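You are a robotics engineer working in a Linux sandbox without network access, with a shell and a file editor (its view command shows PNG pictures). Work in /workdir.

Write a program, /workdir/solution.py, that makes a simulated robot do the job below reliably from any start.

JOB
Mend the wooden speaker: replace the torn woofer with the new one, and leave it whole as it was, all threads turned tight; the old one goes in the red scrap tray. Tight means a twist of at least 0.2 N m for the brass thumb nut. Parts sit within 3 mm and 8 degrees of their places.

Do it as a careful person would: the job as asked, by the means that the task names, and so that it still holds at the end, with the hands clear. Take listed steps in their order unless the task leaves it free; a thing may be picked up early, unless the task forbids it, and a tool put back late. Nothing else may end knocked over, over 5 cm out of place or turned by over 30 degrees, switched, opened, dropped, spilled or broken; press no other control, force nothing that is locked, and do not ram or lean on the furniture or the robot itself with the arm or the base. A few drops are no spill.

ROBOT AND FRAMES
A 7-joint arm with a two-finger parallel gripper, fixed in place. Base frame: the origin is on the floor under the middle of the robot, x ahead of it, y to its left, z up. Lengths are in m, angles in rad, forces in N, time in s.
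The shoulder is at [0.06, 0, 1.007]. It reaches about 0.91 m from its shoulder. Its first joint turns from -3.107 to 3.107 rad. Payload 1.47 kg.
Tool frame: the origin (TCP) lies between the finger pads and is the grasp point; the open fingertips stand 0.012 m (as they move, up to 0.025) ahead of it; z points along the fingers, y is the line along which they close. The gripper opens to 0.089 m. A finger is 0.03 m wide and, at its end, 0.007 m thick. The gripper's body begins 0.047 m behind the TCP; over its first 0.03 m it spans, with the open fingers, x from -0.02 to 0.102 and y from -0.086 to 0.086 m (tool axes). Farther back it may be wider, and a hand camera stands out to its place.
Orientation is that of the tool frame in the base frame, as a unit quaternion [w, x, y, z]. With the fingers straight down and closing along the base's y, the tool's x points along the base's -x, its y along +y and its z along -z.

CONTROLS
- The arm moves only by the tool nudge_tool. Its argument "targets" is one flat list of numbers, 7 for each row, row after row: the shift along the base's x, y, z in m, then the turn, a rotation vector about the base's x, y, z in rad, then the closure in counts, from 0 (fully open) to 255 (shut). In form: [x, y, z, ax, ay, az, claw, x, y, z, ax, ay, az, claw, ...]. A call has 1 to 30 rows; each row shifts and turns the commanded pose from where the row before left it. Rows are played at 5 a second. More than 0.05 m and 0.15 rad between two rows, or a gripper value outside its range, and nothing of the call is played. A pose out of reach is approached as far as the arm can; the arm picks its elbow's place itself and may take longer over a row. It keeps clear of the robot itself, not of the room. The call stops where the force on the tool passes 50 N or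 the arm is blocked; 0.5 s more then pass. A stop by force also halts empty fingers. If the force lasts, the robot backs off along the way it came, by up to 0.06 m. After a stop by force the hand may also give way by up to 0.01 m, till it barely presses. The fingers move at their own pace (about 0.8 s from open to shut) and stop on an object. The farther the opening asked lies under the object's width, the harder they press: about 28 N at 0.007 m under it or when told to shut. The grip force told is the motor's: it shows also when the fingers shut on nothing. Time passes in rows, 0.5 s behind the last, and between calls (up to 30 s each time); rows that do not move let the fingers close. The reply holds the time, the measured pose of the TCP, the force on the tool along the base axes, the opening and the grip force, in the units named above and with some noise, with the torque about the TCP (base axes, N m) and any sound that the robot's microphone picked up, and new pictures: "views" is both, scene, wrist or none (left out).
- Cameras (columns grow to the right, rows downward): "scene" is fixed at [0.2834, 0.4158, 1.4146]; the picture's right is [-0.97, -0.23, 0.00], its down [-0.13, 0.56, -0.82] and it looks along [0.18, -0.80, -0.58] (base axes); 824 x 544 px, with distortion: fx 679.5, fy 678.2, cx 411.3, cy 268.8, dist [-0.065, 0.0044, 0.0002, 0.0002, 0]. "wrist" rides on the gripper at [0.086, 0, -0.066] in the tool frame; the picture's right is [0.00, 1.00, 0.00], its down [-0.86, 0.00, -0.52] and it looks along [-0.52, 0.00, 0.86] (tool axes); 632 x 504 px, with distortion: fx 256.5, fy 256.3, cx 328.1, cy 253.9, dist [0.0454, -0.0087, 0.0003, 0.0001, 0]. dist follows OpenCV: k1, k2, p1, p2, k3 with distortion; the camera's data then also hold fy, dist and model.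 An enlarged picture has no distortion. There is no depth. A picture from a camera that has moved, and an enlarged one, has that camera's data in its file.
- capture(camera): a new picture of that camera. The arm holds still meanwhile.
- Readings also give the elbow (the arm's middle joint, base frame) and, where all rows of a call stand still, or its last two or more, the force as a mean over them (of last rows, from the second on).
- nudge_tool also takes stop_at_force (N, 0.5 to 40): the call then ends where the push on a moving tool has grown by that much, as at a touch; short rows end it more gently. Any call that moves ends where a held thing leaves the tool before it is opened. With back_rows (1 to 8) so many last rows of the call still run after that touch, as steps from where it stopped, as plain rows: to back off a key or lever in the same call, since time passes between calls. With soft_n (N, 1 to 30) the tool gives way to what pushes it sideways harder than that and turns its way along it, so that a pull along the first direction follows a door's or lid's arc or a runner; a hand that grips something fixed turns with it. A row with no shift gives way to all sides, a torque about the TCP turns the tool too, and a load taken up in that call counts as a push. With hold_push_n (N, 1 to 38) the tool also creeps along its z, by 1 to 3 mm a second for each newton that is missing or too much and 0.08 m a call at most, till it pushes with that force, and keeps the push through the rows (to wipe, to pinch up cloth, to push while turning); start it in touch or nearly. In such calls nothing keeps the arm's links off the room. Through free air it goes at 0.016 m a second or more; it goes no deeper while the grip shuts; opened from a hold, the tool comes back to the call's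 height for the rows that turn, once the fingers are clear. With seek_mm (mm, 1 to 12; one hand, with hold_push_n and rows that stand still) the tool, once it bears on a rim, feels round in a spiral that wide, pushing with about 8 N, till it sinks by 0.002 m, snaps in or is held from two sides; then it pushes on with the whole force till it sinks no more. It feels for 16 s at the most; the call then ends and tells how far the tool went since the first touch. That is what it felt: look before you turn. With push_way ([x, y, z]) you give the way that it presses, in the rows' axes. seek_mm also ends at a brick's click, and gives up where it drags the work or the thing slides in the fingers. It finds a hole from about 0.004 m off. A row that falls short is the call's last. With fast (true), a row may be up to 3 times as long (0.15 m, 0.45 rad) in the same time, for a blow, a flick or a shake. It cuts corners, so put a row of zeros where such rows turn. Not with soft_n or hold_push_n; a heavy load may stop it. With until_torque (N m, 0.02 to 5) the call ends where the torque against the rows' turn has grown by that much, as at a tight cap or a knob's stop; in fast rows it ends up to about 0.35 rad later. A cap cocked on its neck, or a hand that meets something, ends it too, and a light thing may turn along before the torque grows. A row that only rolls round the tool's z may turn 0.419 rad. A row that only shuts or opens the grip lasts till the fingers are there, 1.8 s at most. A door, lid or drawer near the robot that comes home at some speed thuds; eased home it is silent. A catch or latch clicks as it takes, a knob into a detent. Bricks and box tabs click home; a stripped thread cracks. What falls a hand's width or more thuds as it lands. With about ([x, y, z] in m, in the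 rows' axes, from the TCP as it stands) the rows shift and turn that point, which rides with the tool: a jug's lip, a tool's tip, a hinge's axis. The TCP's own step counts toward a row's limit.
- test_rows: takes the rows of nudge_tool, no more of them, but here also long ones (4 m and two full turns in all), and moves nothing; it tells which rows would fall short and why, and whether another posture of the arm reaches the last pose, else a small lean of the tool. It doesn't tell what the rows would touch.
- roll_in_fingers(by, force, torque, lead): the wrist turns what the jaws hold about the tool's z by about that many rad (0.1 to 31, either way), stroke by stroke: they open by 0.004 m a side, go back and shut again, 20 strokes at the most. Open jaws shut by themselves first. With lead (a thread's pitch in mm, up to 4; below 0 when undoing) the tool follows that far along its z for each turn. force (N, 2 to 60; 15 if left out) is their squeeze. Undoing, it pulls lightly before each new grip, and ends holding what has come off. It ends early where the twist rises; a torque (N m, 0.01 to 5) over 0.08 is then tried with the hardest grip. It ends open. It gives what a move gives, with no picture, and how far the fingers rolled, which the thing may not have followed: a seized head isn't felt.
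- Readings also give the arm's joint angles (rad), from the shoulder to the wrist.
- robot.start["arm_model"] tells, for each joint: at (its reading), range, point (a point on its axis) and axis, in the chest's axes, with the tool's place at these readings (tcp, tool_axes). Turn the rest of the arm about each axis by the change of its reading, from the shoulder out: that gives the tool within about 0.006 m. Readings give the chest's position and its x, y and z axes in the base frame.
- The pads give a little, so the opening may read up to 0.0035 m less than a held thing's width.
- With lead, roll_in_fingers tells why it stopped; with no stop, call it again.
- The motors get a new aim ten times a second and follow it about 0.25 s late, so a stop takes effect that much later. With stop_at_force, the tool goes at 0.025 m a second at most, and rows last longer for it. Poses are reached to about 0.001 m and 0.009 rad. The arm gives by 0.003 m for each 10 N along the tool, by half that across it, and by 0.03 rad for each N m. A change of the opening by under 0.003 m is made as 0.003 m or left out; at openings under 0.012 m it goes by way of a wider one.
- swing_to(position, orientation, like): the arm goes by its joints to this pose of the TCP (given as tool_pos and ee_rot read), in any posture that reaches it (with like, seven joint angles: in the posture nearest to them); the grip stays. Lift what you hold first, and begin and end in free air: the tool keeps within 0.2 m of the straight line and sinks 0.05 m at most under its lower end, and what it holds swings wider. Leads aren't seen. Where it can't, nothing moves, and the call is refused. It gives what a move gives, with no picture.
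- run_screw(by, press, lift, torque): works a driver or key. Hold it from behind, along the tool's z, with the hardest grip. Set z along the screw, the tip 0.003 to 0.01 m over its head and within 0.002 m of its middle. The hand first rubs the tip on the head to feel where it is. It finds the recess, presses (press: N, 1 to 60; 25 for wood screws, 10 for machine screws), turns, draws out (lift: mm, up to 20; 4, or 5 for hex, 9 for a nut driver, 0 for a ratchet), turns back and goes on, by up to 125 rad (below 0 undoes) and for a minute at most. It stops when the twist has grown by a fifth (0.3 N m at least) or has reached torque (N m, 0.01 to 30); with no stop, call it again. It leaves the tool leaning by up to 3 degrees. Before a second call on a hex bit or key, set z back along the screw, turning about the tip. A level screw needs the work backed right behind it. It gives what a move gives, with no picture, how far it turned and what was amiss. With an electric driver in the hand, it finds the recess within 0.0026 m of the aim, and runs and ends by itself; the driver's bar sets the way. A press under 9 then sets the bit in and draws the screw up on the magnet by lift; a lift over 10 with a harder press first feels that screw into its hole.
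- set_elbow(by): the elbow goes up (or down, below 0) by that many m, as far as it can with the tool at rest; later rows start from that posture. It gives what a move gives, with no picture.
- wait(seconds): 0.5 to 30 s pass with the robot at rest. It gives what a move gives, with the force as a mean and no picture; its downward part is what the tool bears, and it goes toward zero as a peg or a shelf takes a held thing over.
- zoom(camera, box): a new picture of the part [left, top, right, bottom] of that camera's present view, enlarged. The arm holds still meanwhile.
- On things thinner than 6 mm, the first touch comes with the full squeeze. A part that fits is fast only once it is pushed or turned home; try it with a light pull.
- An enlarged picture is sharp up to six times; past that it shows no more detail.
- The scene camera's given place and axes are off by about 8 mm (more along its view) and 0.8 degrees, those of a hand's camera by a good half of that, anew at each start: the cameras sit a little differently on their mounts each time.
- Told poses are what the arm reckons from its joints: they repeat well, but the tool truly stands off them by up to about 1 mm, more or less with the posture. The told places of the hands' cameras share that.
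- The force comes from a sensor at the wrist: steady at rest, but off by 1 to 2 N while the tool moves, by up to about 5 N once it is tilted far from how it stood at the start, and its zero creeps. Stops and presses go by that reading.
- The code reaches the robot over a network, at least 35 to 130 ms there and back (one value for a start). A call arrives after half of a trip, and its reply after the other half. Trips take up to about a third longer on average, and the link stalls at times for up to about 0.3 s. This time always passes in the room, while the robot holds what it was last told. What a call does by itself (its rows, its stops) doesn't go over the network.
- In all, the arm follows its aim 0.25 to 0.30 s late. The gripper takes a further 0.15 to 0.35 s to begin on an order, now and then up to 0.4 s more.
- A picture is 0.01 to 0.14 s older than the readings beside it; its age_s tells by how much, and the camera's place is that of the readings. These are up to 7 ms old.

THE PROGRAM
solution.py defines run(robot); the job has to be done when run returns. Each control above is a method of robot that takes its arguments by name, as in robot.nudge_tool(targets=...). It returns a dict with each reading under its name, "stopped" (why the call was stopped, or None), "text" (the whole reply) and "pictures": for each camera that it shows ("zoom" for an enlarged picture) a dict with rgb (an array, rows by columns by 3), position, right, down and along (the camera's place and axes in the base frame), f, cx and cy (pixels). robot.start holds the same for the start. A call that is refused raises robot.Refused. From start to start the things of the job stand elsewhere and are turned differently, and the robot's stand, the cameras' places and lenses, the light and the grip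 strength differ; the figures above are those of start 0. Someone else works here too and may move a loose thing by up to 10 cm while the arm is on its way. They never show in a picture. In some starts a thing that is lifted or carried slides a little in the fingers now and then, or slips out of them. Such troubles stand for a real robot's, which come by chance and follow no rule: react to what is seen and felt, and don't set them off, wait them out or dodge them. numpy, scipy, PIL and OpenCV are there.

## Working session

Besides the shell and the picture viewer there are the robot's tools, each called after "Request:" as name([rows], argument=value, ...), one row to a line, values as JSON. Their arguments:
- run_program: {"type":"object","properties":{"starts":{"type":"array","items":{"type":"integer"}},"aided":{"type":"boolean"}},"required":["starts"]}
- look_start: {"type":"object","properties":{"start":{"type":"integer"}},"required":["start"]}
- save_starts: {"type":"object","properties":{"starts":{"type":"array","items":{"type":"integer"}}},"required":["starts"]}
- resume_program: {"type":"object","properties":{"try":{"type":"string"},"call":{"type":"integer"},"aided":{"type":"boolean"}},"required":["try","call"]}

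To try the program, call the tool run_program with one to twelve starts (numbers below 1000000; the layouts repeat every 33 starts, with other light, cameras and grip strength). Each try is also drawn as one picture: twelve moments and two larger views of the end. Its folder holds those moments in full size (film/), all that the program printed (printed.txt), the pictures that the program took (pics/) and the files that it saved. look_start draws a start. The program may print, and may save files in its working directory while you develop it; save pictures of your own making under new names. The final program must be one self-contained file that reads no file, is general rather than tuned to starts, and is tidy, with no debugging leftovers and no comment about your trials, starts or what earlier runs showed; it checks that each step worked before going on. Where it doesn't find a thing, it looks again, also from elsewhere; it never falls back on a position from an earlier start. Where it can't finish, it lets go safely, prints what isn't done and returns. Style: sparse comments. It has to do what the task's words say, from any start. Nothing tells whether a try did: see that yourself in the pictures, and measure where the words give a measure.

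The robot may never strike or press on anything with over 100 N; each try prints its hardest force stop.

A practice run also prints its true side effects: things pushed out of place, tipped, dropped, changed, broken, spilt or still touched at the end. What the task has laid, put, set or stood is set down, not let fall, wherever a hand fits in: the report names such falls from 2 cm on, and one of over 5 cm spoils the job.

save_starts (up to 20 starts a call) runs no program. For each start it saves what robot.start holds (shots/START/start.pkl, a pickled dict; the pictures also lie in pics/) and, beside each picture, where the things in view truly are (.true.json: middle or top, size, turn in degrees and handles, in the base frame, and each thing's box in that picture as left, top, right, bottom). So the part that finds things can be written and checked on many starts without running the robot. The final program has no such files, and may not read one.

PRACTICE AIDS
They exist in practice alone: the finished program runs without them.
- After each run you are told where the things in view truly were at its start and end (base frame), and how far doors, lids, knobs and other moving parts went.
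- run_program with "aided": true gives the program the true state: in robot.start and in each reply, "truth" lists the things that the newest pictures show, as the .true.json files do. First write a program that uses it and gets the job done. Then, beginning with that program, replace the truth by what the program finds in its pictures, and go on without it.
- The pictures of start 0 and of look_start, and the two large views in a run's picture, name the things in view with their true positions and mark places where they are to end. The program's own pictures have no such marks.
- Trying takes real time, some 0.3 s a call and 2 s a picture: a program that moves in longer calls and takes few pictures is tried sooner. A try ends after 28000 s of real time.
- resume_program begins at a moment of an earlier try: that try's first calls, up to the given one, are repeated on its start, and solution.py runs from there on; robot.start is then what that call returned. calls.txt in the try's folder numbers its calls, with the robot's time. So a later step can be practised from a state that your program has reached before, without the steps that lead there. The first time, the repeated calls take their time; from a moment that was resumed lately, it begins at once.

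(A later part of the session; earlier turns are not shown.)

```bash
cd /workdir && ls && wc -l src/*.py && cat build.sh && cat src/a_core.py src/b_parts.py
```

```text
__pycache__
base.py
body.py
build.sh
cal1.pkl
dd.py
dv.py
ed.py
found.pkl
geo.py
lay.py
lg.sh
m.png
m2.png
m_scene.png
mont.py
o1.txt
o2.txt
pics
runs
shots
show.py
solution.py
src
src_017
src_019
src_020
start0
t1.py
t10.py
t11.py
t12.py
t13.py
t14.py
t15.py
t16.py
t17.py
t18.py
t19.py
t2.py
t20.py
t21.py
t22.py
t23.py
t3.py
t4.py
t5.py
t6.py
t7.py
t8.py
t9.py
vis.py
x4.pkl
x_drop.py
x_survey.py
  127 src/a_core.py
  131 src/b_parts.py
  166 src/c_view.py
  149 src/d_arm.py
  206 src/e_eye.py
  185 src/f_bench.py
  731 src/g_job.py
   79 src/z_dev.py
 1774 total
#!/bin/bash
# build.sh final | dev [STOP] [run_folder step]
cd /workdir
if [ "$1" = final ]; then cat src/[a-y]_*.py | grep -v '#dbg$' > solution.py
else cat src/[a-z]_*.py > solution.py
  [ -n "$2" ] && sed -i "s/^STOP = None/STOP = $2/" solution.py
  [ -n "$3" ] && sed -i "s/^RESUME = None/RESUME = ('$3', $4)/" solution.py
fi
python -m py_compile solution.py && wc -l solution.py
"""Replace the torn woofer of the wooden speaker and put the speaker together again."""
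from dataclasses import dataclass, field, replace
from itertools import product

import cv2
import numpy as np
from scipy import ndimage
from scipy.optimize import least_squares
from scipy.spatial.transform import Rotation

TABLE = 0.74
SHOULDER = np.array([0.06, 0.0, 1.007])
MM = 0.001
SIDES = (1, -1)


class Unfinished(Exception):
    """The job cannot go on."""


class Retry(Exception):
    """A step went wrong in a way that a fresh look and a fresh grip may mend."""


# ---------------------------------------------------------------- frames

def wrap(angle):
    return (angle + np.pi) % (2 * np.pi) - np.pi


def frame(shift=(0, 0, 0), turn=(0, 0, 0)):
    T = np.eye(4)
    T[:3, :3] = Rotation.from_rotvec(turn).as_matrix()
    T[:3, 3] = shift
    return T


def frames(x):
    T = np.tile(np.eye(4), (len(x), 1, 1))
    T[:, :3, :3], T[:, :3, 3] = Rotation.from_rotvec(x[:, 3:]).as_matrix(), x[:, :3]
    return T


def level(x, y, z, yaw=0.0):
    return frame((x, y, z), (0, 0, yaw))


def raised(T, dz):
    return frame((0, 0, dz)) @ T


def moved_to(T, position):
    return frame(np.asarray(position) - T[:3, 3]) @ T


def inv(T):
    return np.linalg.inv(T)


def apply(T, points):
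    return np.asarray(points, float) @ T[:3, :3].T + T[:3, 3]


def turn_of(T):
    return Rotation.from_matrix(T[:3, :3]).as_rotvec()


def yaw_of(T):
    return np.arctan2(T[1, 0], T[0, 0])


def tilt_of(T):
    return np.arccos(np.minimum(1.0, abs(T[..., 2, 2])))


def gap(A, B):
    return np.linalg.norm(A[:2, 3] - B[:2, 3])


def bearing(p):
    return np.arctan2(p[..., 1] - SHOULDER[1], p[..., 0] - SHOULDER[0])


def radius(p):
    return np.hypot(p[..., 0] - SHOULDER[0], p[..., 1] - SHOULDER[1])


def polar(r, angle, z):
    return np.array([SHOULDER[0] + r * np.cos(angle), SHOULDER[1] + r * np.sin(angle), z])


def hand(position, yaw, lean=0.0):
    """Tool pose with the fingers down, x along yaw, and the tips swung towards x by lean."""
    return level(*position, yaw) @ frame(turn=(np.pi, 0, 0)) @ frame(turn=(0, lean, 0))


# ---------------------------------------------------------------- shapes
# A shape is an array of edge points: place (3), direction (3), the signed radius for the outline
# of a round rod, the face (1 top, -1 foot) that the edge needs to show, or else the wall beside it.

def circle(x, y, z, r, n, face=0, wall=False):
    a = (np.arange(n) + 0.5) / n * 2 * np.pi
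    return np.stack([x + r * np.cos(a), y + r * np.sin(a), z + 0 * a,
                     -np.sin(a), np.cos(a), 0 * a, 0 * a, face + 0 * a, wall + 0 * a], 1)


def line(p, q, n, r=0.0):
    p, q = np.array(p, float), np.array(q, float)
    places = p + (np.arange(n)[:, None] + 0.5) / n * (q - p)
    return np.hstack([places, np.tile([*(q - p) / np.linalg.norm(q - p), r, 0, 0], (n, 1))])


def rod(p, q, n, r):
    return np.vstack([line(p, q, n, r), line(p, q, n, -r)])


def oblong(a, b, z, corner, n):
    return join(*[line((corner - a, s * b, z), (a - corner, s * b, z), n) for s in SIDES],
                *[line((s * a, corner - b, z), (s * a, b - corner, z), int(n * b / a)) for s in SIDES])


def join(*shapes):
    return np.vstack(shapes)


def placed(T, shape):
    return np.hstack([apply(T, shape[:, :3]), shape[:, 3:6] @ T[:3, :3].T, shape[:, 6:]])


# ---------------------------------------------------------------- the speaker's parts
# Each part's frame lies at the middle of its foot; the cabinet's x points to the tweeter.

BORE = -0.036
STUD = 0.069
POST = (0.042, 0.018)
TWEETER = (0.086, 0, 0.084)
PEGS = ((0.107, 0.072, 0.092, 0.005), (-0.107, 0.072, 0.092, 0.005),       # sockets, studs and posts:
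        (BORE, STUD, 0.113, 0.002), (*POST, 0.098, 0.002))                  # x, y, top and radius
PITCH = 1 * MM
TRAY_FLOOR = 4 * MM


@dataclass(eq=False)
class Part:
    name: str
    shape: np.ndarray
    rings: tuple                # centre and radii of the circles that it is first found by
    repeat: float               # the turn after which it looks the same, 0 if it is round
    size: tuple                 # half length, half width and height
    grip: tuple = (0, 0, 0)     # where the TCP goes
    yaws: tuple = (0, np.pi)    # the ways the hand may face on it, best first
    width: float = 0.0
    opening: float = 0.0
    seat: np.ndarray = None     # its place in the cabinet
    mesh: float = 0.0           # how far over its seat it meets its posts, studs or sockets
    push: float = 0.0           # the force that takes it home
    snaps: bool = False
    colour: str = ""
    solid: np.ndarray = None    # the shape of a round part from any side
    wall: tuple = ()            # the heights between which a round part is widest
    off: np.ndarray = field(default_factory=frame)      # how it rests on the cabinet, from its seat
    pose: np.ndarray = None     # where it was last seen
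    spot: np.ndarray = None     # where it is laid aside

    def middle(self):
        return np.array((0, 0, np.mean(self.wall)) if self.wall else self.rings[0], float)

    def alike(self, T):
        """The poses in which it looks as it does at T."""
        return [T @ level(0, 0, 0, yaw) for yaw in np.arange(0, 6.28, self.repeat or np.pi / 12)]

    def grips(self):
        """Tool poses in the part's frame; the hand leans only as far as it has to."""
        for size in np.arange(0, 1.1 if self.name.endswith("woofer") else 0.45, 0.05):
            for lean in {size, -size}:
                corner = 0.025 * (np.cos(lean) - 1) + 0.014 * abs(np.sin(lean))
                for yaw in self.yaws:
                    yield level(*self.grip, yaw) @ hand((-0.014 * np.sin(lean), 0, corner), 0, lean)

    def odd_grips(self):
        """Tool poses in the part's frame for when it lies anyhow, and the width that each one grips."""
        if not self.wall:
            return [(T @ grip, self.width) for T in self.alike(np.eye(4)) for grip in self.grips()]
        grips, half = [], np.ptp(self.wall) / 2
        for depth, lean in product((0.008, 0.005, 0.0035), np.arange(-np.pi, np.pi, 0.1)):
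            back = frame((0.005, 0, depth - 0.025 - half * abs(np.cos(lean))))
            grips += [(T @ hand(self.middle(), 0, lean) @ back, self.width) for T in self.alike(np.eye(4))]
            grips += [(level(0, 0, self.size[2] / 2, lean) @ frame((0, 0.026 * side - depth * side, 0),
                                                                   (side * np.pi / 2, 0, 0)), self.size[2])
                      for side in SIDES]
        return grips


def apart(part, A, B):
    """How far the part's points lie from each other in two poses, at the most."""
    return np.linalg.norm(apply(A, part.shape[:, :3]) - apply(B, part.shape[:, :3]), axis=1).max()


def cabinet_part():
    shape = join(circle(*TWEETER, 0.026, 48), circle(*TWEETER, 0.0123, 20), oblong(0.12, 0.085, 0.081, 0.02, 16))
    return Part("cabinet", shape, (TWEETER, (0.026, 0.0123)), 2 * np.pi, (0.12, 0.085, 0.113))


def tray_part():
    shape = join(oblong(0.0875, 0.07, 0.03, 0.018, 14), oblong(0.0845, 0.067, 0.03, 0.018, 14))
    return Part("scrap tray", shape, ((0, 0, 0.02), ()), np.pi, (0.088, 0.07, 0.074))


def guard_part():
    wires = [rod((-0.1, y, 0.0415), (0.1, y, 0.0415), 14, 0.0012) for y in np.linspace(-0.05, 0.05, 6)]
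    bars = [join(rod((-0.1, s * 0.072, 0.0412), (0.1, s * 0.072, 0.0412), 18, 0.0023),
                 rod((s * 0.107, -0.064, 0.0412), (s * 0.107, 0.064, 0.0412), 18, 0.0023),
                 rod((0, s * 0.02, 0.0407), (0, s * 0.066, 0.0407), 6, 0.0019)) for s in SIDES]
    legs = [rod((a * 0.107, b * 0.072, 0.016), (a * 0.107, b * 0.072, 0.032), 3, 0.0025)
            for a in SIDES for b in SIDES]
    return Part("wire guard", join(*wires, *bars, *legs, circle(0, 0, 0.057, 0.011, 36)),
                ((0, 0, 0.057), (0.011,)), np.pi, (0.112, 0.077, 0.057), grip=(0, 0, 0.069),
                width=0.0296, opening=0.046, seat=level(0, 0, 0.083), mesh=0.009, push=30, snaps=True)


def cap_part(colour, side):
    shape = join(circle(0, 0, 0.0194, 0.007, 30), circle(0, 0, 0, 0.008, 30, -1, True),
                 rod((0, 0, 0.001), (0, 0, 0.012), 4, 0.0079))
    solid = join(circle(0, 0, 0.0194, 0.007, 24, 1, True), circle(0, 0, 0, 0.008, 24, -1, True),
                 circle(0, 0, 0, 0.0032, 14, -1), rod((0, 0, 0), (0, 0, 0.017), 9, 0.0079))
    return Part(colour + " cap", shape, ((0, 0, 0.0194), (0.0072,)), 0, (0.008, 0.008, 0.02),
                grip=(0.004, 0, 0.032), width=0.016, opening=0.022, seat=level(POST[0], side * POST[1], 0.086),
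                mesh=0.012, push=22, snaps=True, colour=colour, solid=solid, wall=(0.001, 0.017))


def nut_part(side):
    shape = join(circle(0, 0, 0.014, 0.0123, 40), circle(0, 0, 0.014, 0.0033, 16))
    solid = join(circle(0, 0, 0.014, 0.0123, 32, 1, True), circle(0, 0, 0.014, 0.0033, 14, 1),
                 circle(0, 0, 0.0055, 0.0128, 32, -1, True), circle(0, 0, 0, 0.0075, 22, -1),
                 circle(0, 0, 0, 0.0033, 14, -1), rod((0, 0, 0.006), (0, 0, 0.013), 4, 0.013))
    return Part("thumb nut", shape, ((0, 0, 0.014), (0.0123, 0.0033)), 0, (0.013, 0.013, 0.014),
                grip=(0, 0, 0.0285), width=0.0255, opening=0.038, seat=level(BORE, side * STUD, 0.098),
                mesh=0.015, colour="brass", solid=solid, wall=(0.0055, 0.0135))


def ring_part():
    outer = circle(0, 0, 0.012, 0.0636, 90)
    ears = [join(circle(0, s * STUD, 0.012, 0.0036, 12), line((-0.01, s * 0.08, 0.012), (0.01, s * 0.08, 0.012), 8),
                 *[line((x, s * 0.065, 0.012), (x, s * 0.078, 0.012), 7) for x in (-0.012, 0.012)]) for s in SIDES]
    return Part("clamp ring", join(outer[abs(outer[:, 0]) > 0.014], circle(0, 0, 0.012, 0.0497, 70), *ears),
                ((0, 0, 0.012), (0.0636, 0.0497)), np.pi, (0.064, 0.08, 0.012), grip=(-0.0555, 0, 0.0275),
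                yaws=(np.pi / 2, -np.pi / 2), width=0.016, opening=0.028, seat=level(BORE, 0, 0.086),
                mesh=0.027, push=5)


def woofer_part(name):
    tab = [join(circle(0.078, s * POST[1], 0.054, 0.0072, 16), circle(0.078, s * POST[1], 0.054, 0.0036, 10),
                line((0.056, s * 0.027, 0.054), (0.087, s * 0.027, 0.054), 10)) for s in SIDES]
    shape = join(circle(0, 0, 0.0523, 0.04, 70), circle(0, 0, 0.054, 0.056, 70), *tab,
                 line((0.089, -0.025, 0.054), (0.089, 0.025, 0.054), 14))
    return Part(name, shape, ((0, 0, 0.053), (0.04, 0.056)), 2 * np.pi, (0.089, 0.056, 0.069), grip=(0, 0, 0.071),
                yaws=tuple(sorted(np.arange(-12, 12) * np.pi / 12, key=abs)), width=0.022, opening=0.04,
                seat=level(BORE, 0, 0.032), mesh=0.05, push=6)
```

```bash
cd /workdir && cat src/c_view.py src/d_arm.py
```

```text
# ---------------------------------------------------------------- pictures

def gripper_blocks(opening):
    """Corners of convex blocks, in the tool frame, that cover the fingers and the gripper's body."""
    y, tip = opening / 2, finger_length(opening) + 0.001
    levels = [[(tip, 0.016, y, y + 0.009), (tip - 0.042, 0.016, y, y + 0.014)],
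              [(tip - 0.036, 0.016, y, y + 0.02), (tip - 0.058, 0.02, y - 0.006, y + 0.032),
               (-0.05, 0.022, 0.0, y + 0.04)]]
    fingers = [[(s * x, side * b, z) for z, x, *across in block for b in across for s in SIDES]
               for block in levels for side in SIDES]
    body = [(x, s * 0.06, z) for x in (-0.04, 0.026) for s in SIDES for z in (-0.046, -0.07)]
    return [*fingers, body]


def finger_length(opening):
    return np.interp(opening, (0.03, 0.045, 0.07, 0.089), (0.025, 0.0235, 0.019, 0.012))


class View:
    """A picture of the hand's camera with the tool pose it was taken from."""

    def __init__(self, picture, tool, opening, mount):
        self.tool = tool
        self.rgb = np.ascontiguousarray(picture["rgb"], np.uint8)
        self.focal = np.array([picture["f"], picture.get("fy", picture["f"])], float)
        self.centre = np.array([picture["cx"], picture["cy"]], float)
        self.dist = np.array(picture.get("dist", np.zeros(5)), float)
        self.size = np.array(self.rgb.shape[1::-1])
        self.tone = cv2.GaussianBlur((self.rgb / np.float32(255)) ** np.float32(0.7), (0, 0), 0.9)
        slope = np.linalg.norm(self.tone[1:, ::3] - self.tone[:-1, ::3], axis=2)
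        self.grain = max(float(np.percentile(slope, 40)), 0.002)
        self.fields = {}
        self.opening = opening
        self.mask(mount)

    def mask(self, mount):
        self.clear = np.zeros(self.rgb.shape[:2], np.uint8)
        self.clear[3:-3, 3:-3] = 1
        for block in gripper_blocks(self.opening):
            corners = apply(inv(mount), block)
            u = corners[:, :2] / np.maximum(corners[:, 2:], 0.004) * self.focal + self.centre
            cv2.fillConvexPoly(self.clear, cv2.convexHull(u.astype(np.int32)), 0)

    def pixels(self, points):
        depth = np.maximum(points[..., 2], 1e-4)
        x, y = points[..., 0] / depth, points[..., 1] / depth
        k1, k2, p1, p2, _ = self.dist
        rr = x * x + y * y
        gain = 1 + rr * (k1 + rr * k2)
        u = np.stack([x * gain + 2 * p1 * x * y + p2 * (rr + 2 * x * x),
                      y * gain + 2 * p2 * x * y + p1 * (rr + 2 * y * y)], -1)
        return np.where((rr < 3)[..., None], u * self.focal + self.centre, -1000.0)

    def outline(self, shape, T):
        """Pixels, normals and pixels per metre of a shape; T (or a stack) leads into the camera."""
        turn = np.swapaxes(T[..., :3, :3], -1, -2)
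        points = shape[:, :3] @ turn + T[..., None, :3, 3]
        ways = shape[:, 3:6] @ turn
        if shape[:, 6].any():
            side = np.cross(ways, points)
            points = points + side * shape[:, 6:7] / (np.linalg.norm(side, axis=-1, keepdims=True) + 1e-9)
        u = self.pixels(points)
        along = self.pixels(points + 1e-4 * ways) - u
        along /= np.linalg.norm(along, axis=-1, keepdims=True) + 1e-12
        return u, along[..., ::-1] * (-1, 1), self.focal[0] / np.maximum(points[..., 2], 0.02)

    def shown(self, shape, T, u):
        """Which points of a shape are in the picture, clear of the gripper and not turned away."""
        outward = np.cross(shape[:, 3:6], (0, 0, 1)) * shape[:, 8:]
        eye = -np.einsum("...ji,...j->...i", T[..., :3, :3], T[..., :3, 3])
        wall = eye @ outward.T > (shape[:, :3] * outward).sum(1)
        face = (eye[..., 2:] - shape[:, 2]) * shape[:, 7] >= 0
        return (face | wall) & (self.sample(self.clear, u) > 0)

    def sample(self, image, u):
        flat = u.reshape(-1, u.shape[-2], 2).astype(np.float32)
        values = cv2.remap(image, flat[..., 0], flat[..., 1], cv2.INTER_LINEAR)
        return values.reshape(u.shape[:-1] + image.shape[2:])

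    def edges(self, shape, T, span):
        """The edge next to each point of the shape, sought within span metres along its normal."""
        u, normal, scale = self.outline(shape, T)
        width = np.clip(span * scale, 1.5, 40)[:, None]
        steps = np.arange(-np.ceil(width.max()) - 1, np.ceil(width.max()) + 1.1, 0.5)
        track = u[:, None] + steps[:, None] * normal[:, None]
        along = (normal[:, ::-1] * (1, -1))[:, None]
        profile = sum(self.sample(self.tone, track + k * along) for k in (-2, -1, 0, 1, 2)) / 5
        slope = np.linalg.norm(profile[:, 2:] - profile[:, :-2], axis=2)
        before, here, after, steps = slope[:, :-2], slope[:, 1:-1], slope[:, 2:], steps[2:-2]
        peak = (here >= before) & (here > after) & (here > 1.5 * self.grain) & (abs(steps) <= width)
        peak &= (self.sample(self.clear, track[:, 2:-2]) > 0) & self.shown(shape, T, u)[:, None]
        best = np.argmax(peak * np.sqrt(here) * np.exp(-(steps / width) ** 2), 1)
        pick = np.arange(len(best)), best
        bend = np.minimum(before[pick] - 2 * here[pick] + after[pick], -1e-9)
        offset = steps[best] + np.clip(0.25 * (before[pick] - after[pick]) / bend, -0.5, 0.5)
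        return u + offset[:, None] * normal, normal, scale, peak[pick]

    def match(self, shape, T, blur=0):
        """How well the picture's edges run along the part of the shape that shows, up to 1."""
        if blur not in self.fields:
            edges = edge_field(self.tone, self.grain)
            self.fields[blur] = cv2.GaussianBlur(edges, (0, 0), blur) if blur else edges
        u, normal, _ = self.outline(shape, T)
        edges, shown = self.sample(self.fields[blur], u), self.shown(shape, T, u)
        nx, ny = normal[..., 0], normal[..., 1]
        agreement = edges[..., 0] * (nx * nx - ny * ny) + edges[..., 1] * 2 * nx * ny
        return share_of(agreement, shown)

    def nearness(self, shape, poses, reach):
        """As match, for many poses, but any edge within reach pixels that runs the right way counts."""
        angles = np.arange(8) * np.pi / 4
        agreement = edge_field(self.tone, self.grain) @ np.float32([np.cos(angles), np.sin(angles)])
        disc = cv2.getStructuringElement(cv2.MORPH_ELLIPSE, (2 * round(reach) + 1,) * 2)
        near = np.dstack([cv2.blur(cv2.dilate(np.maximum(agreement[..., k], 0) ** 2, disc), (round(reach) + 1,) * 2)
                          for k in range(8)])
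        scores = []
        for T in np.array_split(poses, 1 + len(poses) // 1000):
            u, normal, _ = self.outline(shape, T)
            x, y = np.moveaxis(np.clip(u + 0.5, 0, self.size - 1).astype(int), -1, 0)
            way = np.round(np.arctan2(normal[..., 1], normal[..., 0]) * 8 / np.pi).astype(int) % 8
            scores.append(share_of(near[y, x, way], self.shown(shape, T, u)))
        return np.concatenate(scores)


def share_of(agreement, shown):
    return (agreement * shown).sum(-1) / (0.75 * shown.sum(-1) + 0.25 * shown.shape[-1])


def edge_field(tone, grain):
    """Edge directions as doubled angles, of length near 1 on the crest of a clear edge."""
    gx = cv2.Sobel(tone, cv2.CV_32F, 1, 0, scale=0.125)
    gy = cv2.Sobel(tone, cv2.CV_32F, 0, 1, scale=0.125)
    xx, yy, xy = (gx * gx).sum(2), (gy * gy).sum(2), (gx * gy).sum(2)
    power = xx + yy
    norm = 0.5 * power + 0.5 * cv2.dilate(power, np.ones((5, 5), np.uint8)) + (2 * grain) ** 2
    return np.dstack([(xx - yy) / norm, 2 * xy / norm]).astype(np.float32)


def fit(sights, start, sigma, spans):
    """Robust least squares on edge distances. sights: (view, shape, params -> pose in camera)."""
    start, sigma = np.array(start, float), np.array(sigma, float)
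    x = start.copy()
    for span in spans:
        found = [view.edges(shape, pose(x), span) for view, shape, pose in sights]

        def misses(x):
            return np.concatenate([
                (((view.outline(shape, pose(x))[0] - u) * normal).sum(1) / scale)[ok]
                for (view, shape, pose), (u, normal, scale, ok) in zip(sights, found)])

        pixel = np.concatenate([1 / scale[ok] for _, _, scale, ok in found])
        if len(pixel) < 8:
            break
        slack = np.maximum(span / 4, 0.6 * pixel)
        miss = misses(x)
        J = np.stack([(misses(x + 1e-5 * e) - miss) / 1e-5 for e in np.eye(len(x))], 1)
        step = np.zeros(len(x))
        for _ in range(8):
            left = (miss + J @ step) / slack
            weight = 1 / (2 * slack * (1 + left ** 2)) ** 2
            step = -np.linalg.solve((J.T * weight) @ J + np.diag(sigma ** -2),
                                    (J.T * weight) @ miss + (x - start) / sigma ** 2)
        x = x + step
    return x



# ---------------------------------------------------------------- the arm

FULL_OPENING = 0.089
REACH = 0.642
ROLL_LIMIT = 2.7


def stretch(T):
    """How far the arm has to stretch from the shoulder for this tool pose."""
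    wrist = T[..., :3, 3] - 0.247 * T[..., :3, 2] - SHOULDER
    along = (wrist * T[..., :3, 2]).sum(-1)
    return np.hypot(along, np.sqrt(np.maximum((wrist ** 2).sum(-1) - along ** 2, 0)) - 0.076)


def within_reach(T):
    while stretch(T) > REACH + 0.003 and radius(T[:3, 3]) > 0.3:
        T = moved_to(T, polar(radius(T[:3, 3]) - 0.002, bearing(T[:3, 3]), T[2, 3]))
    return T


def heading(T):
    return np.arctan2(T[..., 0, 1], -T[..., 1, 1])


def roll_of(T):
    """About the angle of the arm's last joint."""
    return wrap(bearing(T[..., :3, 3]) - heading(T))


def workable(T, lift):
    """Whether the hand can stand at T and go straight up from there."""
    lean = np.hypot(T[..., 0, 2], T[..., 1, 2])
    return ((np.maximum(stretch(T), stretch(raised(T, lift))) < REACH) & (abs(roll_of(T)) < ROLL_LIMIT)
            & (radius(T[..., :3, 3]) > 0.3 + 0.3 * lean))


def between(A, B, share):
    return moved_to(frame(turn=share * turn_of(B @ inv(A))) @ A, A[:3, 3] + share * (B[:3, 3] - A[:3, 3]))


def straight(A, B, step):
    length, turn = np.linalg.norm(B[:3, 3] - A[:3, 3]), np.linalg.norm(turn_of(B @ inv(A)))
    n = int(max(1, np.ceil(length / step), np.ceil(turn / 0.13)))
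    return [between(A, B, k / n) for k in range(1, n + 1)]


def arc(A, B, last_joint):
    """Poses from A to B round the shoulder, with the last joint kept in its range."""
    a, b = (np.array([radius(T[:3, 3]), bearing(T[:3, 3]), T[2, 3], roll_of(T),
                      *turn_of(inv(hand(T[:3, 3], heading(T))) @ T)]) for T in (A, B))
    a[3] = last_joint + wrap(a[3] - last_joint)
    d = b - a
    length = np.linalg.norm([d[0], d[1] * max(a[0], b[0]), d[2]])
    turn = abs(d[1] - d[3]) + np.linalg.norm(d[4:])
    n = int(max(1, np.ceil(length / 0.038), np.ceil(turn / 0.125)))
    steps = [a + d * k / n for k in range(1, n + 1)]
    return [within_reach(hand(polar(*s[:3]), s[1] - s[3]) @ frame(turn=s[4:])) for s in steps]


class Arm:
    def __init__(self, robot):
        self.robot = robot
        self.claw = 0.0
        self.heard = ""
        self.read(robot.start)

    def read(self, reply):
        w, x, y, z = reply["ee_rot"]
        self.tool = frame(reply["tool_pos"], Rotation.from_quat([x, y, z, w]).as_rotvec())
        self.force, self.torque, self.text = np.array(reply["ft_force"]), np.array(reply["torque"]), reply["text"]  #dbg
        self.opening = reply["gripper_width"]
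        self.joints = np.array(reply["joint angles"])
        self.stopped = reply["stopped"] or ""
        self.heard += "".join(line for line in reply["text"].splitlines() if "heard" in line)
        return not self.stopped

    @property
    def height(self):
        return self.tool[2, 3]

    def play(self, rows, **options):
        """Plays rows of shift and turn; False if the arm was stopped."""
        # The robot rounds each row to four places, so what is left over goes into the next.
        rows = np.diff(np.round(np.cumsum([np.zeros(6), *rows], 0), 4), axis=0)
        for first in range(0, len(rows), 30):
            targets = [float(v) for row in rows[first:first + 30] for v in (*row, self.claw)]
            if not self.read(self.robot.nudge_tool(targets=targets, **options)):
                return False
        return True

    def follow(self, poses, step=0.045, **options):
        rows, last = [], self.tool
        for pose in poses:
            for T in straight(last, pose, step):
                rows.append([*(T[:3, 3] - last[:3, 3]), *turn_of(T @ inv(last))])
                last = T
        return self.play(rows, **options)

    def move(self, T, step=0.04, **options):
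        return self.follow([T], step, **options)

    def rise(self, dz, step=0.02, **options):
        return self.move(within_reach(raised(self.tool, dz)), step, **options)

    def is_at(self, T, distance, angle):
        return (np.linalg.norm((T[:3, 3] - self.tool[:3, 3]) * (1, 1, 0.5)) < distance
                and np.linalg.norm(turn_of(T @ inv(self.tool))) < angle)

    def settle(self, T, distance=0.45 * MM):
        for share in (1.0, 0.7, 0.6, 0.5):
            if self.is_at(T, distance, 0.007):
                break
            self.move(between(self.tool, T, share), 0.015, stop_at_force=8)
        log('   settled', share, diff(T, self.tool))  #dbg

    def travel(self, T, cruise):
        """Up to the cruising height, across, and gently down to T."""
        up, over = (within_reach(raised(P, max(0, cruise - P[2, 3]))) for P in (self.tool, T))
        if not self.follow([up, up, *arc(up, over, self.joints[6]), over]):
            return False
        if abs(self.joints[4]) > 0.3:
            self.read(self.robot.set_elbow(by=0.2))
        if not self.is_at(over, 0.02, 0.1):
            log('   off course', diff(over, self.tool), self.joints)  #dbg
            if not (self.rise(0.05) and self.swing(within_reach(raised(over, 0.05))) and self.move(over)):
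                return False
        return over[2, 3] < T[2, 3] + MM or self.move(within_reach(T), 0.02, stop_at_force=7)

    def swing(self, T):
        x, y, z, w = Rotation.from_matrix(T[:3, :3]).as_quat()
        like = [bearing(T[:3, 3]), 0.0, 0.0, 1.6, 0.0, 1.2, roll_of(T)]
        try:
            return self.read(self.robot.swing_to(position=T[:3, 3].tolist(), orientation=[w, x, y, z],
                                                 like=[float(q) for q in like]))
        except self.robot.Refused:
            return False

    def set_claw(self, opening):
        """The opening for the moves to come."""
        self.claw = float(np.clip(255 * (1 - opening / FULL_OPENING), 0, 255))

    def grip(self, opening):
        self.set_claw(opening)
        return self.play([np.zeros(6)])

    def rest(self, seconds=0.5):
        return self.read(self.robot.wait(seconds=seconds))
```

```bash
cd /workdir && cat src/e_eye.py src/f_bench.py
```

```text
# ---------------------------------------------------------------- finding things

def colour_of(rgb):
    red, green, blue = np.moveaxis(np.asarray(rgb, float) + 4, -1, 0)
    deep_red = (red > 1.75 * green) & (red > 1.6 * blue) & (green < 1.4 * blue)
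    return {"deep red": deep_red,
            "red": deep_red | (red > 1.25 * green) & (green < 1.08 * blue),
            "brass": (green > 1.3 * blue) & (red > 0.95 * green) | (green > 235),
            "black": (red < 1.25 * green) & (green < 1.25 * blue) & (green < 190)}


def best_of(found):
    return max([(None, 0.0), *found], key=lambda pose_and_score: pose_and_score[1])


class Eye:
    """The hand's camera: its place on the gripper, and what its pictures show."""

    def __init__(self, arm):
        self.arm = arm
        picture = arm.robot.start["pictures"]["wrist"]
        camera = frame(picture["position"])
        camera[:3, :3] = Rotation.from_matrix(
            np.stack([picture["right"], picture["down"], picture["along"]], 1)).as_matrix()
        self.mount = inv(arm.tool) @ camera
        self.lens = View(picture, arm.tool, arm.opening, self.mount)

    def into(self, view, T=np.eye(4)):
        return inv(view.tool @ self.mount) @ T

    def look(self, points=None, margin=0.012):
        """A picture; enlarged round the given points if there are any."""
        arm, box = self.arm, None
        if points is not None:
            near = apply(self.into(arm), points)
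            u = self.lens.pixels(near)
            u = u[(u[:, 0] > -999) & (near[:, 2] > 0.02)]
            if len(u):
                pad = margin * self.lens.focal[0] / np.median(near[:, 2])
                low, high = np.maximum(u.min(0) - pad, 0), np.minimum(u.max(0) + pad, self.lens.size)
                share = max(*(high - low) / self.lens.size, 0.2)
                if share < 0.75:
                    size = share * self.lens.size
                    corner = np.clip((low + high - size) / 2, 0, self.lens.size - size)
                    box = [int(v) for v in (*corner, *corner + size)]
        reply = arm.robot.zoom(camera="wrist", box=box) if box else arm.robot.capture(camera="wrist")
        keep(reply, arm, self.mount)  #dbg
        return View(next(iter(reply["pictures"].values())), arm.tool, arm.opening, self.mount)

    def top_view(self, view, image, centre, span, cell):
        """The picture laid flat on the level of centre: grid points, values, and which are seen."""
        ticks = np.arange(-round(span / cell), round(span / cell) + 1) * cell
        grid = np.dstack([*np.meshgrid(ticks, ticks), np.zeros((len(ticks),) * 2)]) + centre
        u = view.pixels(apply(self.into(view), grid))
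        return grid, view.sample(image, u), view.sample(view.clear, u) > 0

    def guesses(self, view, part, centre, span, count):
        """Likely places for the centre of a part's circles, at the height of centre."""
        radii = part.rings[1]
        distance = np.linalg.norm(apply(self.into(view), centre))
        cell = max(0.8 * distance / view.focal[0], min(radii[0] / 14, 2 * MM), span / 400)
        grid, tone, seen = self.top_view(view, view.tone, centre, span + radii[0], cell)
        edges = cv2.GaussianBlur(edge_field(tone, view.grain) * seen[..., None], (0, 0), 1.0)
        half = int(max(radii) / cell) + 2
        x, y = np.meshgrid(*[np.arange(-half, half + 1)] * 2)
        band = sum(np.maximum(0, 1 - abs(np.hypot(x, y) - r / cell)) for r in radii)
        angle = 2 * np.arctan2(y, x)
        votes = sum(cv2.filter2D(edges[..., k], -1, band * wave(angle), borderType=cv2.BORDER_CONSTANT)
                    for k, wave in enumerate((np.cos, np.sin)))
        votes[np.linalg.norm(grid - centre, axis=2) > span] = 0
        peaks = (votes == ndimage.maximum_filter(votes, 7)) & (votes > 0)
        return grid[peaks][np.argsort(-votes[peaks])[:count]]

    def refine(self, views, shape, T, sigma, spans):
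        """The pose near T that fits the pictures best; sigma: doubt in x, y, z and about them."""
        sights = [(view, shape, lambda x, C=self.into(view, T): C @ frame(x[:3], x[3:])) for view in views]
        x = fit(sights, np.zeros(6), np.maximum(sigma, 1e-6), spans)
        return T @ frame(x[:3], x[3:])

    def score(self, view, part, T):
        return float(view.match(part.shape, self.into(view, T)))

    def colours(self, view, points):
        u = view.pixels(apply(self.into(view), points))
        x, y = np.clip(u + 0.5, 0, view.size - 1).astype(int).T
        return view.rgb[y, x]

    def has_colour(self, view, part, T):
        inside = join(*[circle(0, 0, z, 0.7 * part.size[0], 16) for z in np.linspace(0, part.size[2], 3)])
        return not part.colour or colour_of(self.colours(view, apply(T, inside[:, :3])))[part.colour].mean() > 0.3

    def track(self, views, part, T, sizes, pivot=None):
        """The pose and score of a part that may have left T by shifts and turns of these sizes."""
        pivot = T if pivot is None else pivot
        random, shifts = np.random.default_rng(0), np.zeros((1, 6))
        pixels = MM * views[0].focal[0] / np.linalg.norm(self.into(views[0], T)[:3, 3])
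        sparse = part.shape[::1 + len(part.shape) // 150]
        for spread, blur, kept in ((1, 0.8, 60), (0.3, 0.5, 30), (0.15, 0.3, 15), (0.08, 0.2, 1)):
            shifts = np.repeat(shifts, 3000 // len(shifts), 0)
            shifts += random.uniform(-spread, spread, shifts.shape) * sizes
            poses = pivot @ frames(shifts) @ inv(pivot) @ T
            order = np.argsort(-sum(view.match(sparse, self.into(view, poses), round(blur * pixels, 1))
                                    for view in views))
            shifts = shifts[order[:kept]]
        sigma = np.ravel(np.abs(np.reshape(sizes, (2, 3)) @ (inv(pivot) @ T)[:3, :3])) / 3
        spans = np.array([2, 1, 0.6] if part.repeat else [1, 0.5]) * MM
        stayed, shifted = (self.refine(views, part.shape, P, sigma, spans) for P in (T, poses[order[0]]))
        scores = [np.mean([self.score(view, part, P) for view in views]) for P in (stayed, shifted)]
        return (shifted, scores[1]) if scores[1] > scores[0] + 0.04 else (stayed, scores[0])

    def scan(self, views, part, middles, random):
        """The pose and score of a part that lies anyhow, with its circles' centre near one of these points."""
        for view in views if part.colour else ():
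            middles = middles[colour_of(self.colours(view, middles))[part.colour]]
        if not len(middles):
            return None, 0.0
        size, count = part.size[0], min(20 * len(middles), 150000)
        middles = random.choice(middles, count)
        tilts = abs(random.normal(0, 0.55, count)) * (random.random(count) < 0.7)
        if part.wall:
            part = replace(part, shape=part.solid)
            tilts += random.choice([0, np.pi / 2, np.pi], count)
        turns = np.stack([random.uniform(0, 2 * np.pi, count), tilts, random.uniform(0, 2 * np.pi, count)], 1)
        poses = frames(np.hstack([middles, Rotation.from_euler("ZYZ", turns).as_rotvec()]))
        to_foot = frame(-part.middle())
        sparse = placed(to_foot, part.shape[::1 + len(part.shape) // 50])
        pixels = views[0].focal[0] / np.linalg.norm(apply(self.into(views[0]), middles.mean(0)))
        reach = 1.5 * MM + 0.06 * size
        for kept in (3000, 1500, 600, 300, 150, 60, 30):
            scores = sum(view.nearness(sparse, self.into(view, poses), reach * pixels) for view in views)
            for view in views:
                seen = self.into(view, poses)
                facing = -(seen[:, :3, 2] * seen[:, :3, 3]).sum(1) / np.linalg.norm(seen[:, :3, 3], axis=1)
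                scores *= 1 if part.wall else np.clip(5 * facing - 1, 0, 1)
            best = poses[np.argsort(-scores)[:kept]]
            poses = np.repeat(best, 4 + 12000 // kept, 0)
            steps = random.normal(0, 0.7 * reach, (len(poses), 6)) / np.repeat((1, 0.6 * size), 3)
            steps[::4, 5] *= 10
            poses = np.concatenate([best, poses @ frames(steps)])
            reach *= 0.72
        sizes = np.array([1, 1, 1, 1 / size, 1 / size, bool(part.repeat) / size]) * (MM + 0.02 * size)
        others = best[0] @ np.array([frame(turn=(np.pi, 0, 0))] if part.wall else
                                    [level(0, 0, 0, yaw) for yaw in np.arange(0.2, 6.1, 0.03)])
        other = others[np.argmax(sum(view.match(part.shape, self.into(view, others @ to_foot), 1.0) for view in views))]
        found = [self.track(views, part, P @ to_foot, sizes, P) for P in (best[0], other)]
        return best_of((T, score) for T, score in found if all(self.has_colour(view, part, T) for view in views))

    def search(self, view, part, near, span, count=6, barred=lambda T: False):
        """The best pose, and its score, of a part standing level at the height of near."""
        middle = np.array(part.rings[0])
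        yaws = np.arange(0, part.repeat, 0.03) if part.repeat else [0.0]
        centre = np.array([*near[:2], near[2] + middle[2]])
        best = None, 0.0
        for place in self.guesses(view, part, centre, span + middle[0], count):
            poses = np.array([level(*place, yaw) @ frame(-middle) for yaw in yaws])
            T = poses[np.argmax(view.match(part.shape, self.into(view, poses), 1.0))]
            if barred(T):
                continue
            size = min(part.size[0] / 4, 3 * MM)
            T = self.refine([view], part.shape, T, (4 * MM, 4 * MM, 2 * MM, 0, 0, 0.05 * bool(part.repeat)),
                            (size, size / 2, size / 3))
            score = self.score(view, part, T)
            if score > best[1] and self.has_colour(view, part, T):
                best = T, score
        return best

    def search_tray(self, view, tray, near, span):
        centre = np.array([*near[:2], TABLE + tray.rings[0][2]])
        grid, rgb, seen = self.top_view(view, view.rgb, centre, span + 0.12, 2 * MM)
        labels, count = ndimage.label(ndimage.binary_closing(colour_of(rgb)["deep red"] & seen, iterations=2))
        sizes = np.bincount(labels.ravel(), minlength=count + 1) * (2 * MM) ** 2
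        best = None, 0.0
        for label in np.flatnonzero(sizes[1:] > 0.008) + 1:
            middle, (a, b), angle = cv2.minAreaRect(grid[labels == label][:, :2].astype(np.float32))
            if abs(max(a, b) - 2 * tray.size[0]) > 0.03 or abs(min(a, b) - 2 * tray.size[1]) > 0.03:
                continue
            T = level(*middle, TABLE, np.radians(angle + 90 * (b > a)))
            T = self.refine([view], tray.shape, T, (0.01, 0.01, 2 * MM, 0, 0, 0.1), (8 * MM, 4 * MM, 2 * MM))
            score = self.score(view, tray, T)
            if score > best[1]:
                best = T, score
        return best

    def calibrate(self, shape, sightings):
        """Finds the camera's true place on the hand, and a thing's pose, from several views of it."""
        corners = np.array([(0.1 * a, 0.07 * b, 0.1) for a in SIDES for b in SIDES])
        seen = [apply(self.into(view, T), corners) for view, T in sightings]
        first = sightings[0][1]
        start = np.array([0] * 6 + [*first[:2, 3], TABLE, yaw_of(first)])
        sigma = np.array([0.01] * 3 + [0.015] * 3 + [0.03, 0.03, 0.2 * MM, 0.1])

        def pose(view):
            return lambda x: inv(view.tool @ self.mount @ frame(x[:3], x[3:6])) @ level(*x[6:])

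        def misses(x):
            apart = [apply(pose(view)(x), corners) - points for (view, _), points in zip(sightings, seen)]
            return np.concatenate([np.ravel(apart) / MM, (x - start) / sigma])

        x = least_squares(misses, start, x_scale=sigma, loss="soft_l1").x
        log('calib0', x * 1000, np.abs(misses(x)[:-10]).max())  #dbg
        x = fit([(view, shape, pose(view)) for view, _ in sightings], x, sigma, np.array([2, 1, 0.7, 0.7]) * MM)
        log('calib1', x * 1000)  #dbg
        self.mount = self.mount @ frame(x[:3], x[3:6])
        return level(*x[6:])


# ---------------------------------------------------------------- room on the benches

CELL = 5 * MM
HAND_BODY = (-0.04, 0.13, 0.06)
GREEN_MAT = (-0.333, -0.13)
MARGINS = (0.02, 0.012, 0.006)


def covers(T, points, back, front, side):
    local = apply(inv(level(*T[:3, 3], yaw_of(T))), points)
    return (local[..., 0] > back) & (local[..., 0] < front) & (abs(local[..., 1]) < side)


def footprint(part, T, points, margin):
    return covers(T, points, -part.size[0] - margin, part.size[0] + margin, part.size[1] + margin)


def hand_points(opening):
    """Points on the fingers, the gripper's body and the wrist, in the tool frame."""
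    finger = ((0, 0.025), (0.004, 0.025), (0.008, 0.025), (0.011, 0), (0.02, -0.015), (0.034, -0.035))
    return np.array([*[(x, side * (opening / 2 + y), z) for x in np.linspace(-0.015, 0.015, 7)
                       for y, z in finger for side in SIDES],
                     *[(x, y, -0.047) for x in np.linspace(-0.022, 0.115, 8) for y in np.linspace(-0.06, 0.06, 7)],
                     *join(*[circle(0, 0, z, 0.045, 12) for z in (-0.09, -0.13, -0.17, -0.21)])[:, :3]])


def spread(image):
    """By how much the values differ round each cell."""
    square = np.ones((3, 3), np.uint8)
    return (cv2.dilate(image, square) - cv2.erode(image, square)).max(2)


def hull(cells, shape):
    inside = np.zeros(shape, np.uint8)
    if len(cells):
        cv2.fillConvexPoly(inside, cv2.convexHull(cells[:, ::-1].astype(np.int32)), 1)
    return inside > 0


class Bench:
    """A map of the bare bench top, and of how high the rest may stand."""

    def __init__(self, eye, views, cabinet, tray, things):
        self.eye, self.cabinet, self.tray, self.things = eye, cabinet, tray, things
        tones, seen = self.flatten(views)
        around = footprint(tray, tray.pose, self.grid, 0.05) & ~footprint(tray, tray.pose, self.grid, 0.015)
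        self.wood = np.median(-np.diff(tones[seen & around]), 0)
        votes = self.votes(tones, seen)
        labels, _ = ndimage.label(ndimage.binary_opening(votes > 0.45 * seen.sum(0), iterations=2))
        self.bare = (labels > 0) & (np.bincount(labels.ravel())[labels] * CELL ** 2 > 0.008)
        cells = np.argwhere(self.bare)
        self.top = hull(cells, self.bare.shape)
        self.was_bare = self.top & (votes > 0)

        behind = hull(np.vstack([cells, 4 * cells - 3 * (len(self.bare) // 2)]), self.bare.shape)
        self.heights = 0.3 * ndimage.binary_opening(behind & ~self.bare & seen.any(0), iterations=2)
        self.heights[self.occupied(None, 0.04)] = 0

    def flatten(self, views):
        tones, seen = [], []
        for view in views:
            view.mask(self.eye.mount)
            self.grid, rgb, clear = self.eye.top_view(view, cv2.GaussianBlur(view.rgb, (0, 0), 1.2),
                                                      np.array([*SHOULDER[:2], TABLE]), 0.95, CELL)
            tones.append(np.log(rgb + np.float32(4)))
            seen.append(clear)
        return np.array(tones), np.array(seen)

    def votes(self, tones, seen):
        """In how many pictures a cell has the bench's colour, or lies in light or shade with no edge between."""
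        votes = 0
        for tone, clear in zip(tones, seen):
            hue = -np.diff(tone)
            off = np.minimum(*[np.linalg.norm(hue - known, axis=2) for known in (self.wood, self.wood + GREEN_MAT)])
            plain = clear & (off < 0.07) & (tone.max(2) < np.log(250))
            smooth = ndimage.binary_opening(clear & (off < 0.25) & (spread(tone) < 0.17) & (spread(hue) < 0.07),
                                            iterations=2)
            votes += plain | ndimage.binary_propagation(ndimage.binary_erosion(plain & smooth, iterations=3),
                                                        mask=smooth)
        return votes

    def cells(self, points):
        index = np.round((points[..., :2] - self.grid[0, 0, :2]) / CELL).astype(int)
        return tuple(np.moveaxis(np.clip(index, 0, len(self.grid) - 1), -1, 0)[::-1])

    def occupied(self, without, margin):
        return np.any([footprint(thing, thing.pose, self.grid, margin)
                       for thing in self.things if thing is not without], 0)

    def relief(self, without):
        """Heights with each thing taken as a block."""
        heights = self.heights.copy()
        for thing in self.things:
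            if thing is not without:
                here = footprint(thing, thing.pose, self.grid, 0.005)
                heights[here] = np.maximum(heights[here], thing.size[2])
        return heights

    def terrain(self, without):
        """The height over the floor of the known things' surfaces, in more detail."""
        cabinet, tray = self.cabinet, self.tray
        heights = TABLE + TRAY_FLOOR * footprint(tray, tray.pose, self.grid, 0)
        heights[footprint(cabinet, cabinet.pose, self.grid, 0.002)] = TABLE + 0.082
        heights[np.linalg.norm(self.grid - apply(cabinet.pose, (BORE, 0, 0)), axis=2) < 0.036] = TABLE + 0.066
        tops = [placed(cabinet.pose, circle(x, side * y, z, r, 8)) for x, y, z, r in PEGS for side in SIDES]
        for thing in self.things:
            if thing is not without:
                knob = [circle(*thing.grip[:2], thing.size[2], share * thing.width, 16) for share in (0.15, 0.45)]
                tops.append(placed(thing.pose, join(thing.shape, *knob) if thing.width else thing.shape))
        tops = join(*tops)
        np.maximum.at(heights, self.cells(tops), tops[:, 2])
        return heights

    def clash(self, tools, opening, part):
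        """For each tool pose: by how many mm the hand is in known things, plus a price for unknown ones."""
        points = hand_points(opening) @ np.swapaxes(tools[:, :3, :3], 1, 2) + tools[:, None, :3, 3]
        cells, z = self.cells(points), points[..., 2] - MM
        return (np.maximum(self.terrain(part)[cells] - z, 0).max(1) / MM
                + 10 * (TABLE + self.heights[cells] > np.maximum(z, TABLE)).mean(1))

    def bar(self, part, T):
        self.bare &= ~footprint(part, T, self.grid, 0.02)

    def crowding(self, tool, part):
        """The area under the gripper's body on which something may stand too high."""
        high = TABLE + self.relief(part) > tool[2, 3] + 0.043
        return (covers(tool, self.grid, *HAND_BODY) & high).sum() * CELL ** 2

    def find_spot(self, part, grip, near, margin):
        """A pose for a part on bare bench, with room for the hand."""
        busy = ~self.bare | self.occupied(part, 0.012)
        for other in self.things:
            if other is not part and other.spot is not None:
                busy |= footprint(other, other.spot, self.grid, 0.012)
        high = self.relief(part) > grip[2, 3] + 0.043
        half, spots = len(self.grid) // 2, []
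        patch = self.grid[half - 45:half + 46, half - 45:half + 46] - self.grid[half, half]
        for yaw in np.arange(0, 2 * np.pi, np.pi / 18):
            T = level(0, 0, 0, yaw)
            base = footprint(part, T, patch, margin) | covers(T @ grip, patch, -0.018 - margin, 0.018 + margin,
                                                              part.opening / 2 + 0.012 + margin)
            blocked = sum(cv2.filter2D(np.float32(area), -1, np.float32(kernel))
                          for area, kernel in ((busy, base), (high, covers(T @ grip, patch, *HAND_BODY))))
            places = self.grid[(blocked < 0.5) & (radius(self.grid) < 0.69)]
            spots.append(frames(np.hstack([places, 0 * places])) @ T)
        spots = np.concatenate(spots)
        spots = spots[workable(spots @ grip, 0.1)]
        if not len(spots):
            return None
        roll = roll_of(spots @ grip)
        cost = (np.linalg.norm(spots[:, :2, 3] - near[:2, 3], axis=1) + 0.03 * abs(roll - roll_of(near))
                + 0.5 * tilt_of(grip) ** 2 * abs(roll))
        best = np.argsort(cost)[:8000]
        clash = self.clash(raised(spots[best] @ grip, 2 * MM), part.opening, part)
        return spots[best[np.argmin(cost[best] + 0.3 * clash)]]

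    def suspects(self, views, part, last, span):
        """Where a lost part may be: first new patches on the bench, then what is not plainly bare."""
        tones, seen = self.flatten(views)
        covered = self.top & (self.votes(tones, seen) == 0) & (radius(self.grid) < 0.95)
        new = covered & self.was_bare & seen.any(0) & ~self.occupied(part, 0.004)
        labels, count = ndimage.label(ndimage.binary_opening(new, np.ones((2, 2))))
        patches = [self.grid[labels == label + 1].mean(0) for label in range(count)]
        step = int(1.7 * span / CELL)
        tiles = self.grid[::step, ::step][ndimage.uniform_filter(1.0 * covered, step)[::step, ::step] > 0.05]
        return [place for places, most in ((patches, 12), (tiles, 24))
                for place in sorted(places, key=lambda place: np.linalg.norm((place - last)[:2]))[:most]]

    def resting_places(self, part, place, span, random):
        """Random points round a place at which a part's middle could be."""
        points = random.uniform((-span, -span, 0.003), (span, span, 0.16), (600000, 3)) + (*place[:2], TABLE)
        if part.wall:
            points = points[points[:, 2] < TABLE + self.relief(part)[self.cells(points)] + 0.02]
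        else:
            points[::4, 2] = TABLE + part.middle()[2]
        points = points[points[:, 2] > self.terrain(part)[self.cells(points)] - 0.016]
        # Round things of the same size must not be taken for it.
        twins = [apply(self.cabinet.pose, (x, side * y, z)) for x, y, z, _ in PEGS[:2] for side in SIDES]
        twins += [apply(other.pose, (0, 0, other.size[2] - 0.008)) for other in self.things
                  if other is not part and other.width and (part.wall or other.size == part.size)]
        for twin in twins:
            points = points[np.linalg.norm(points - twin, axis=1) > 0.9 * part.size[0] + 0.003]
        return points
```

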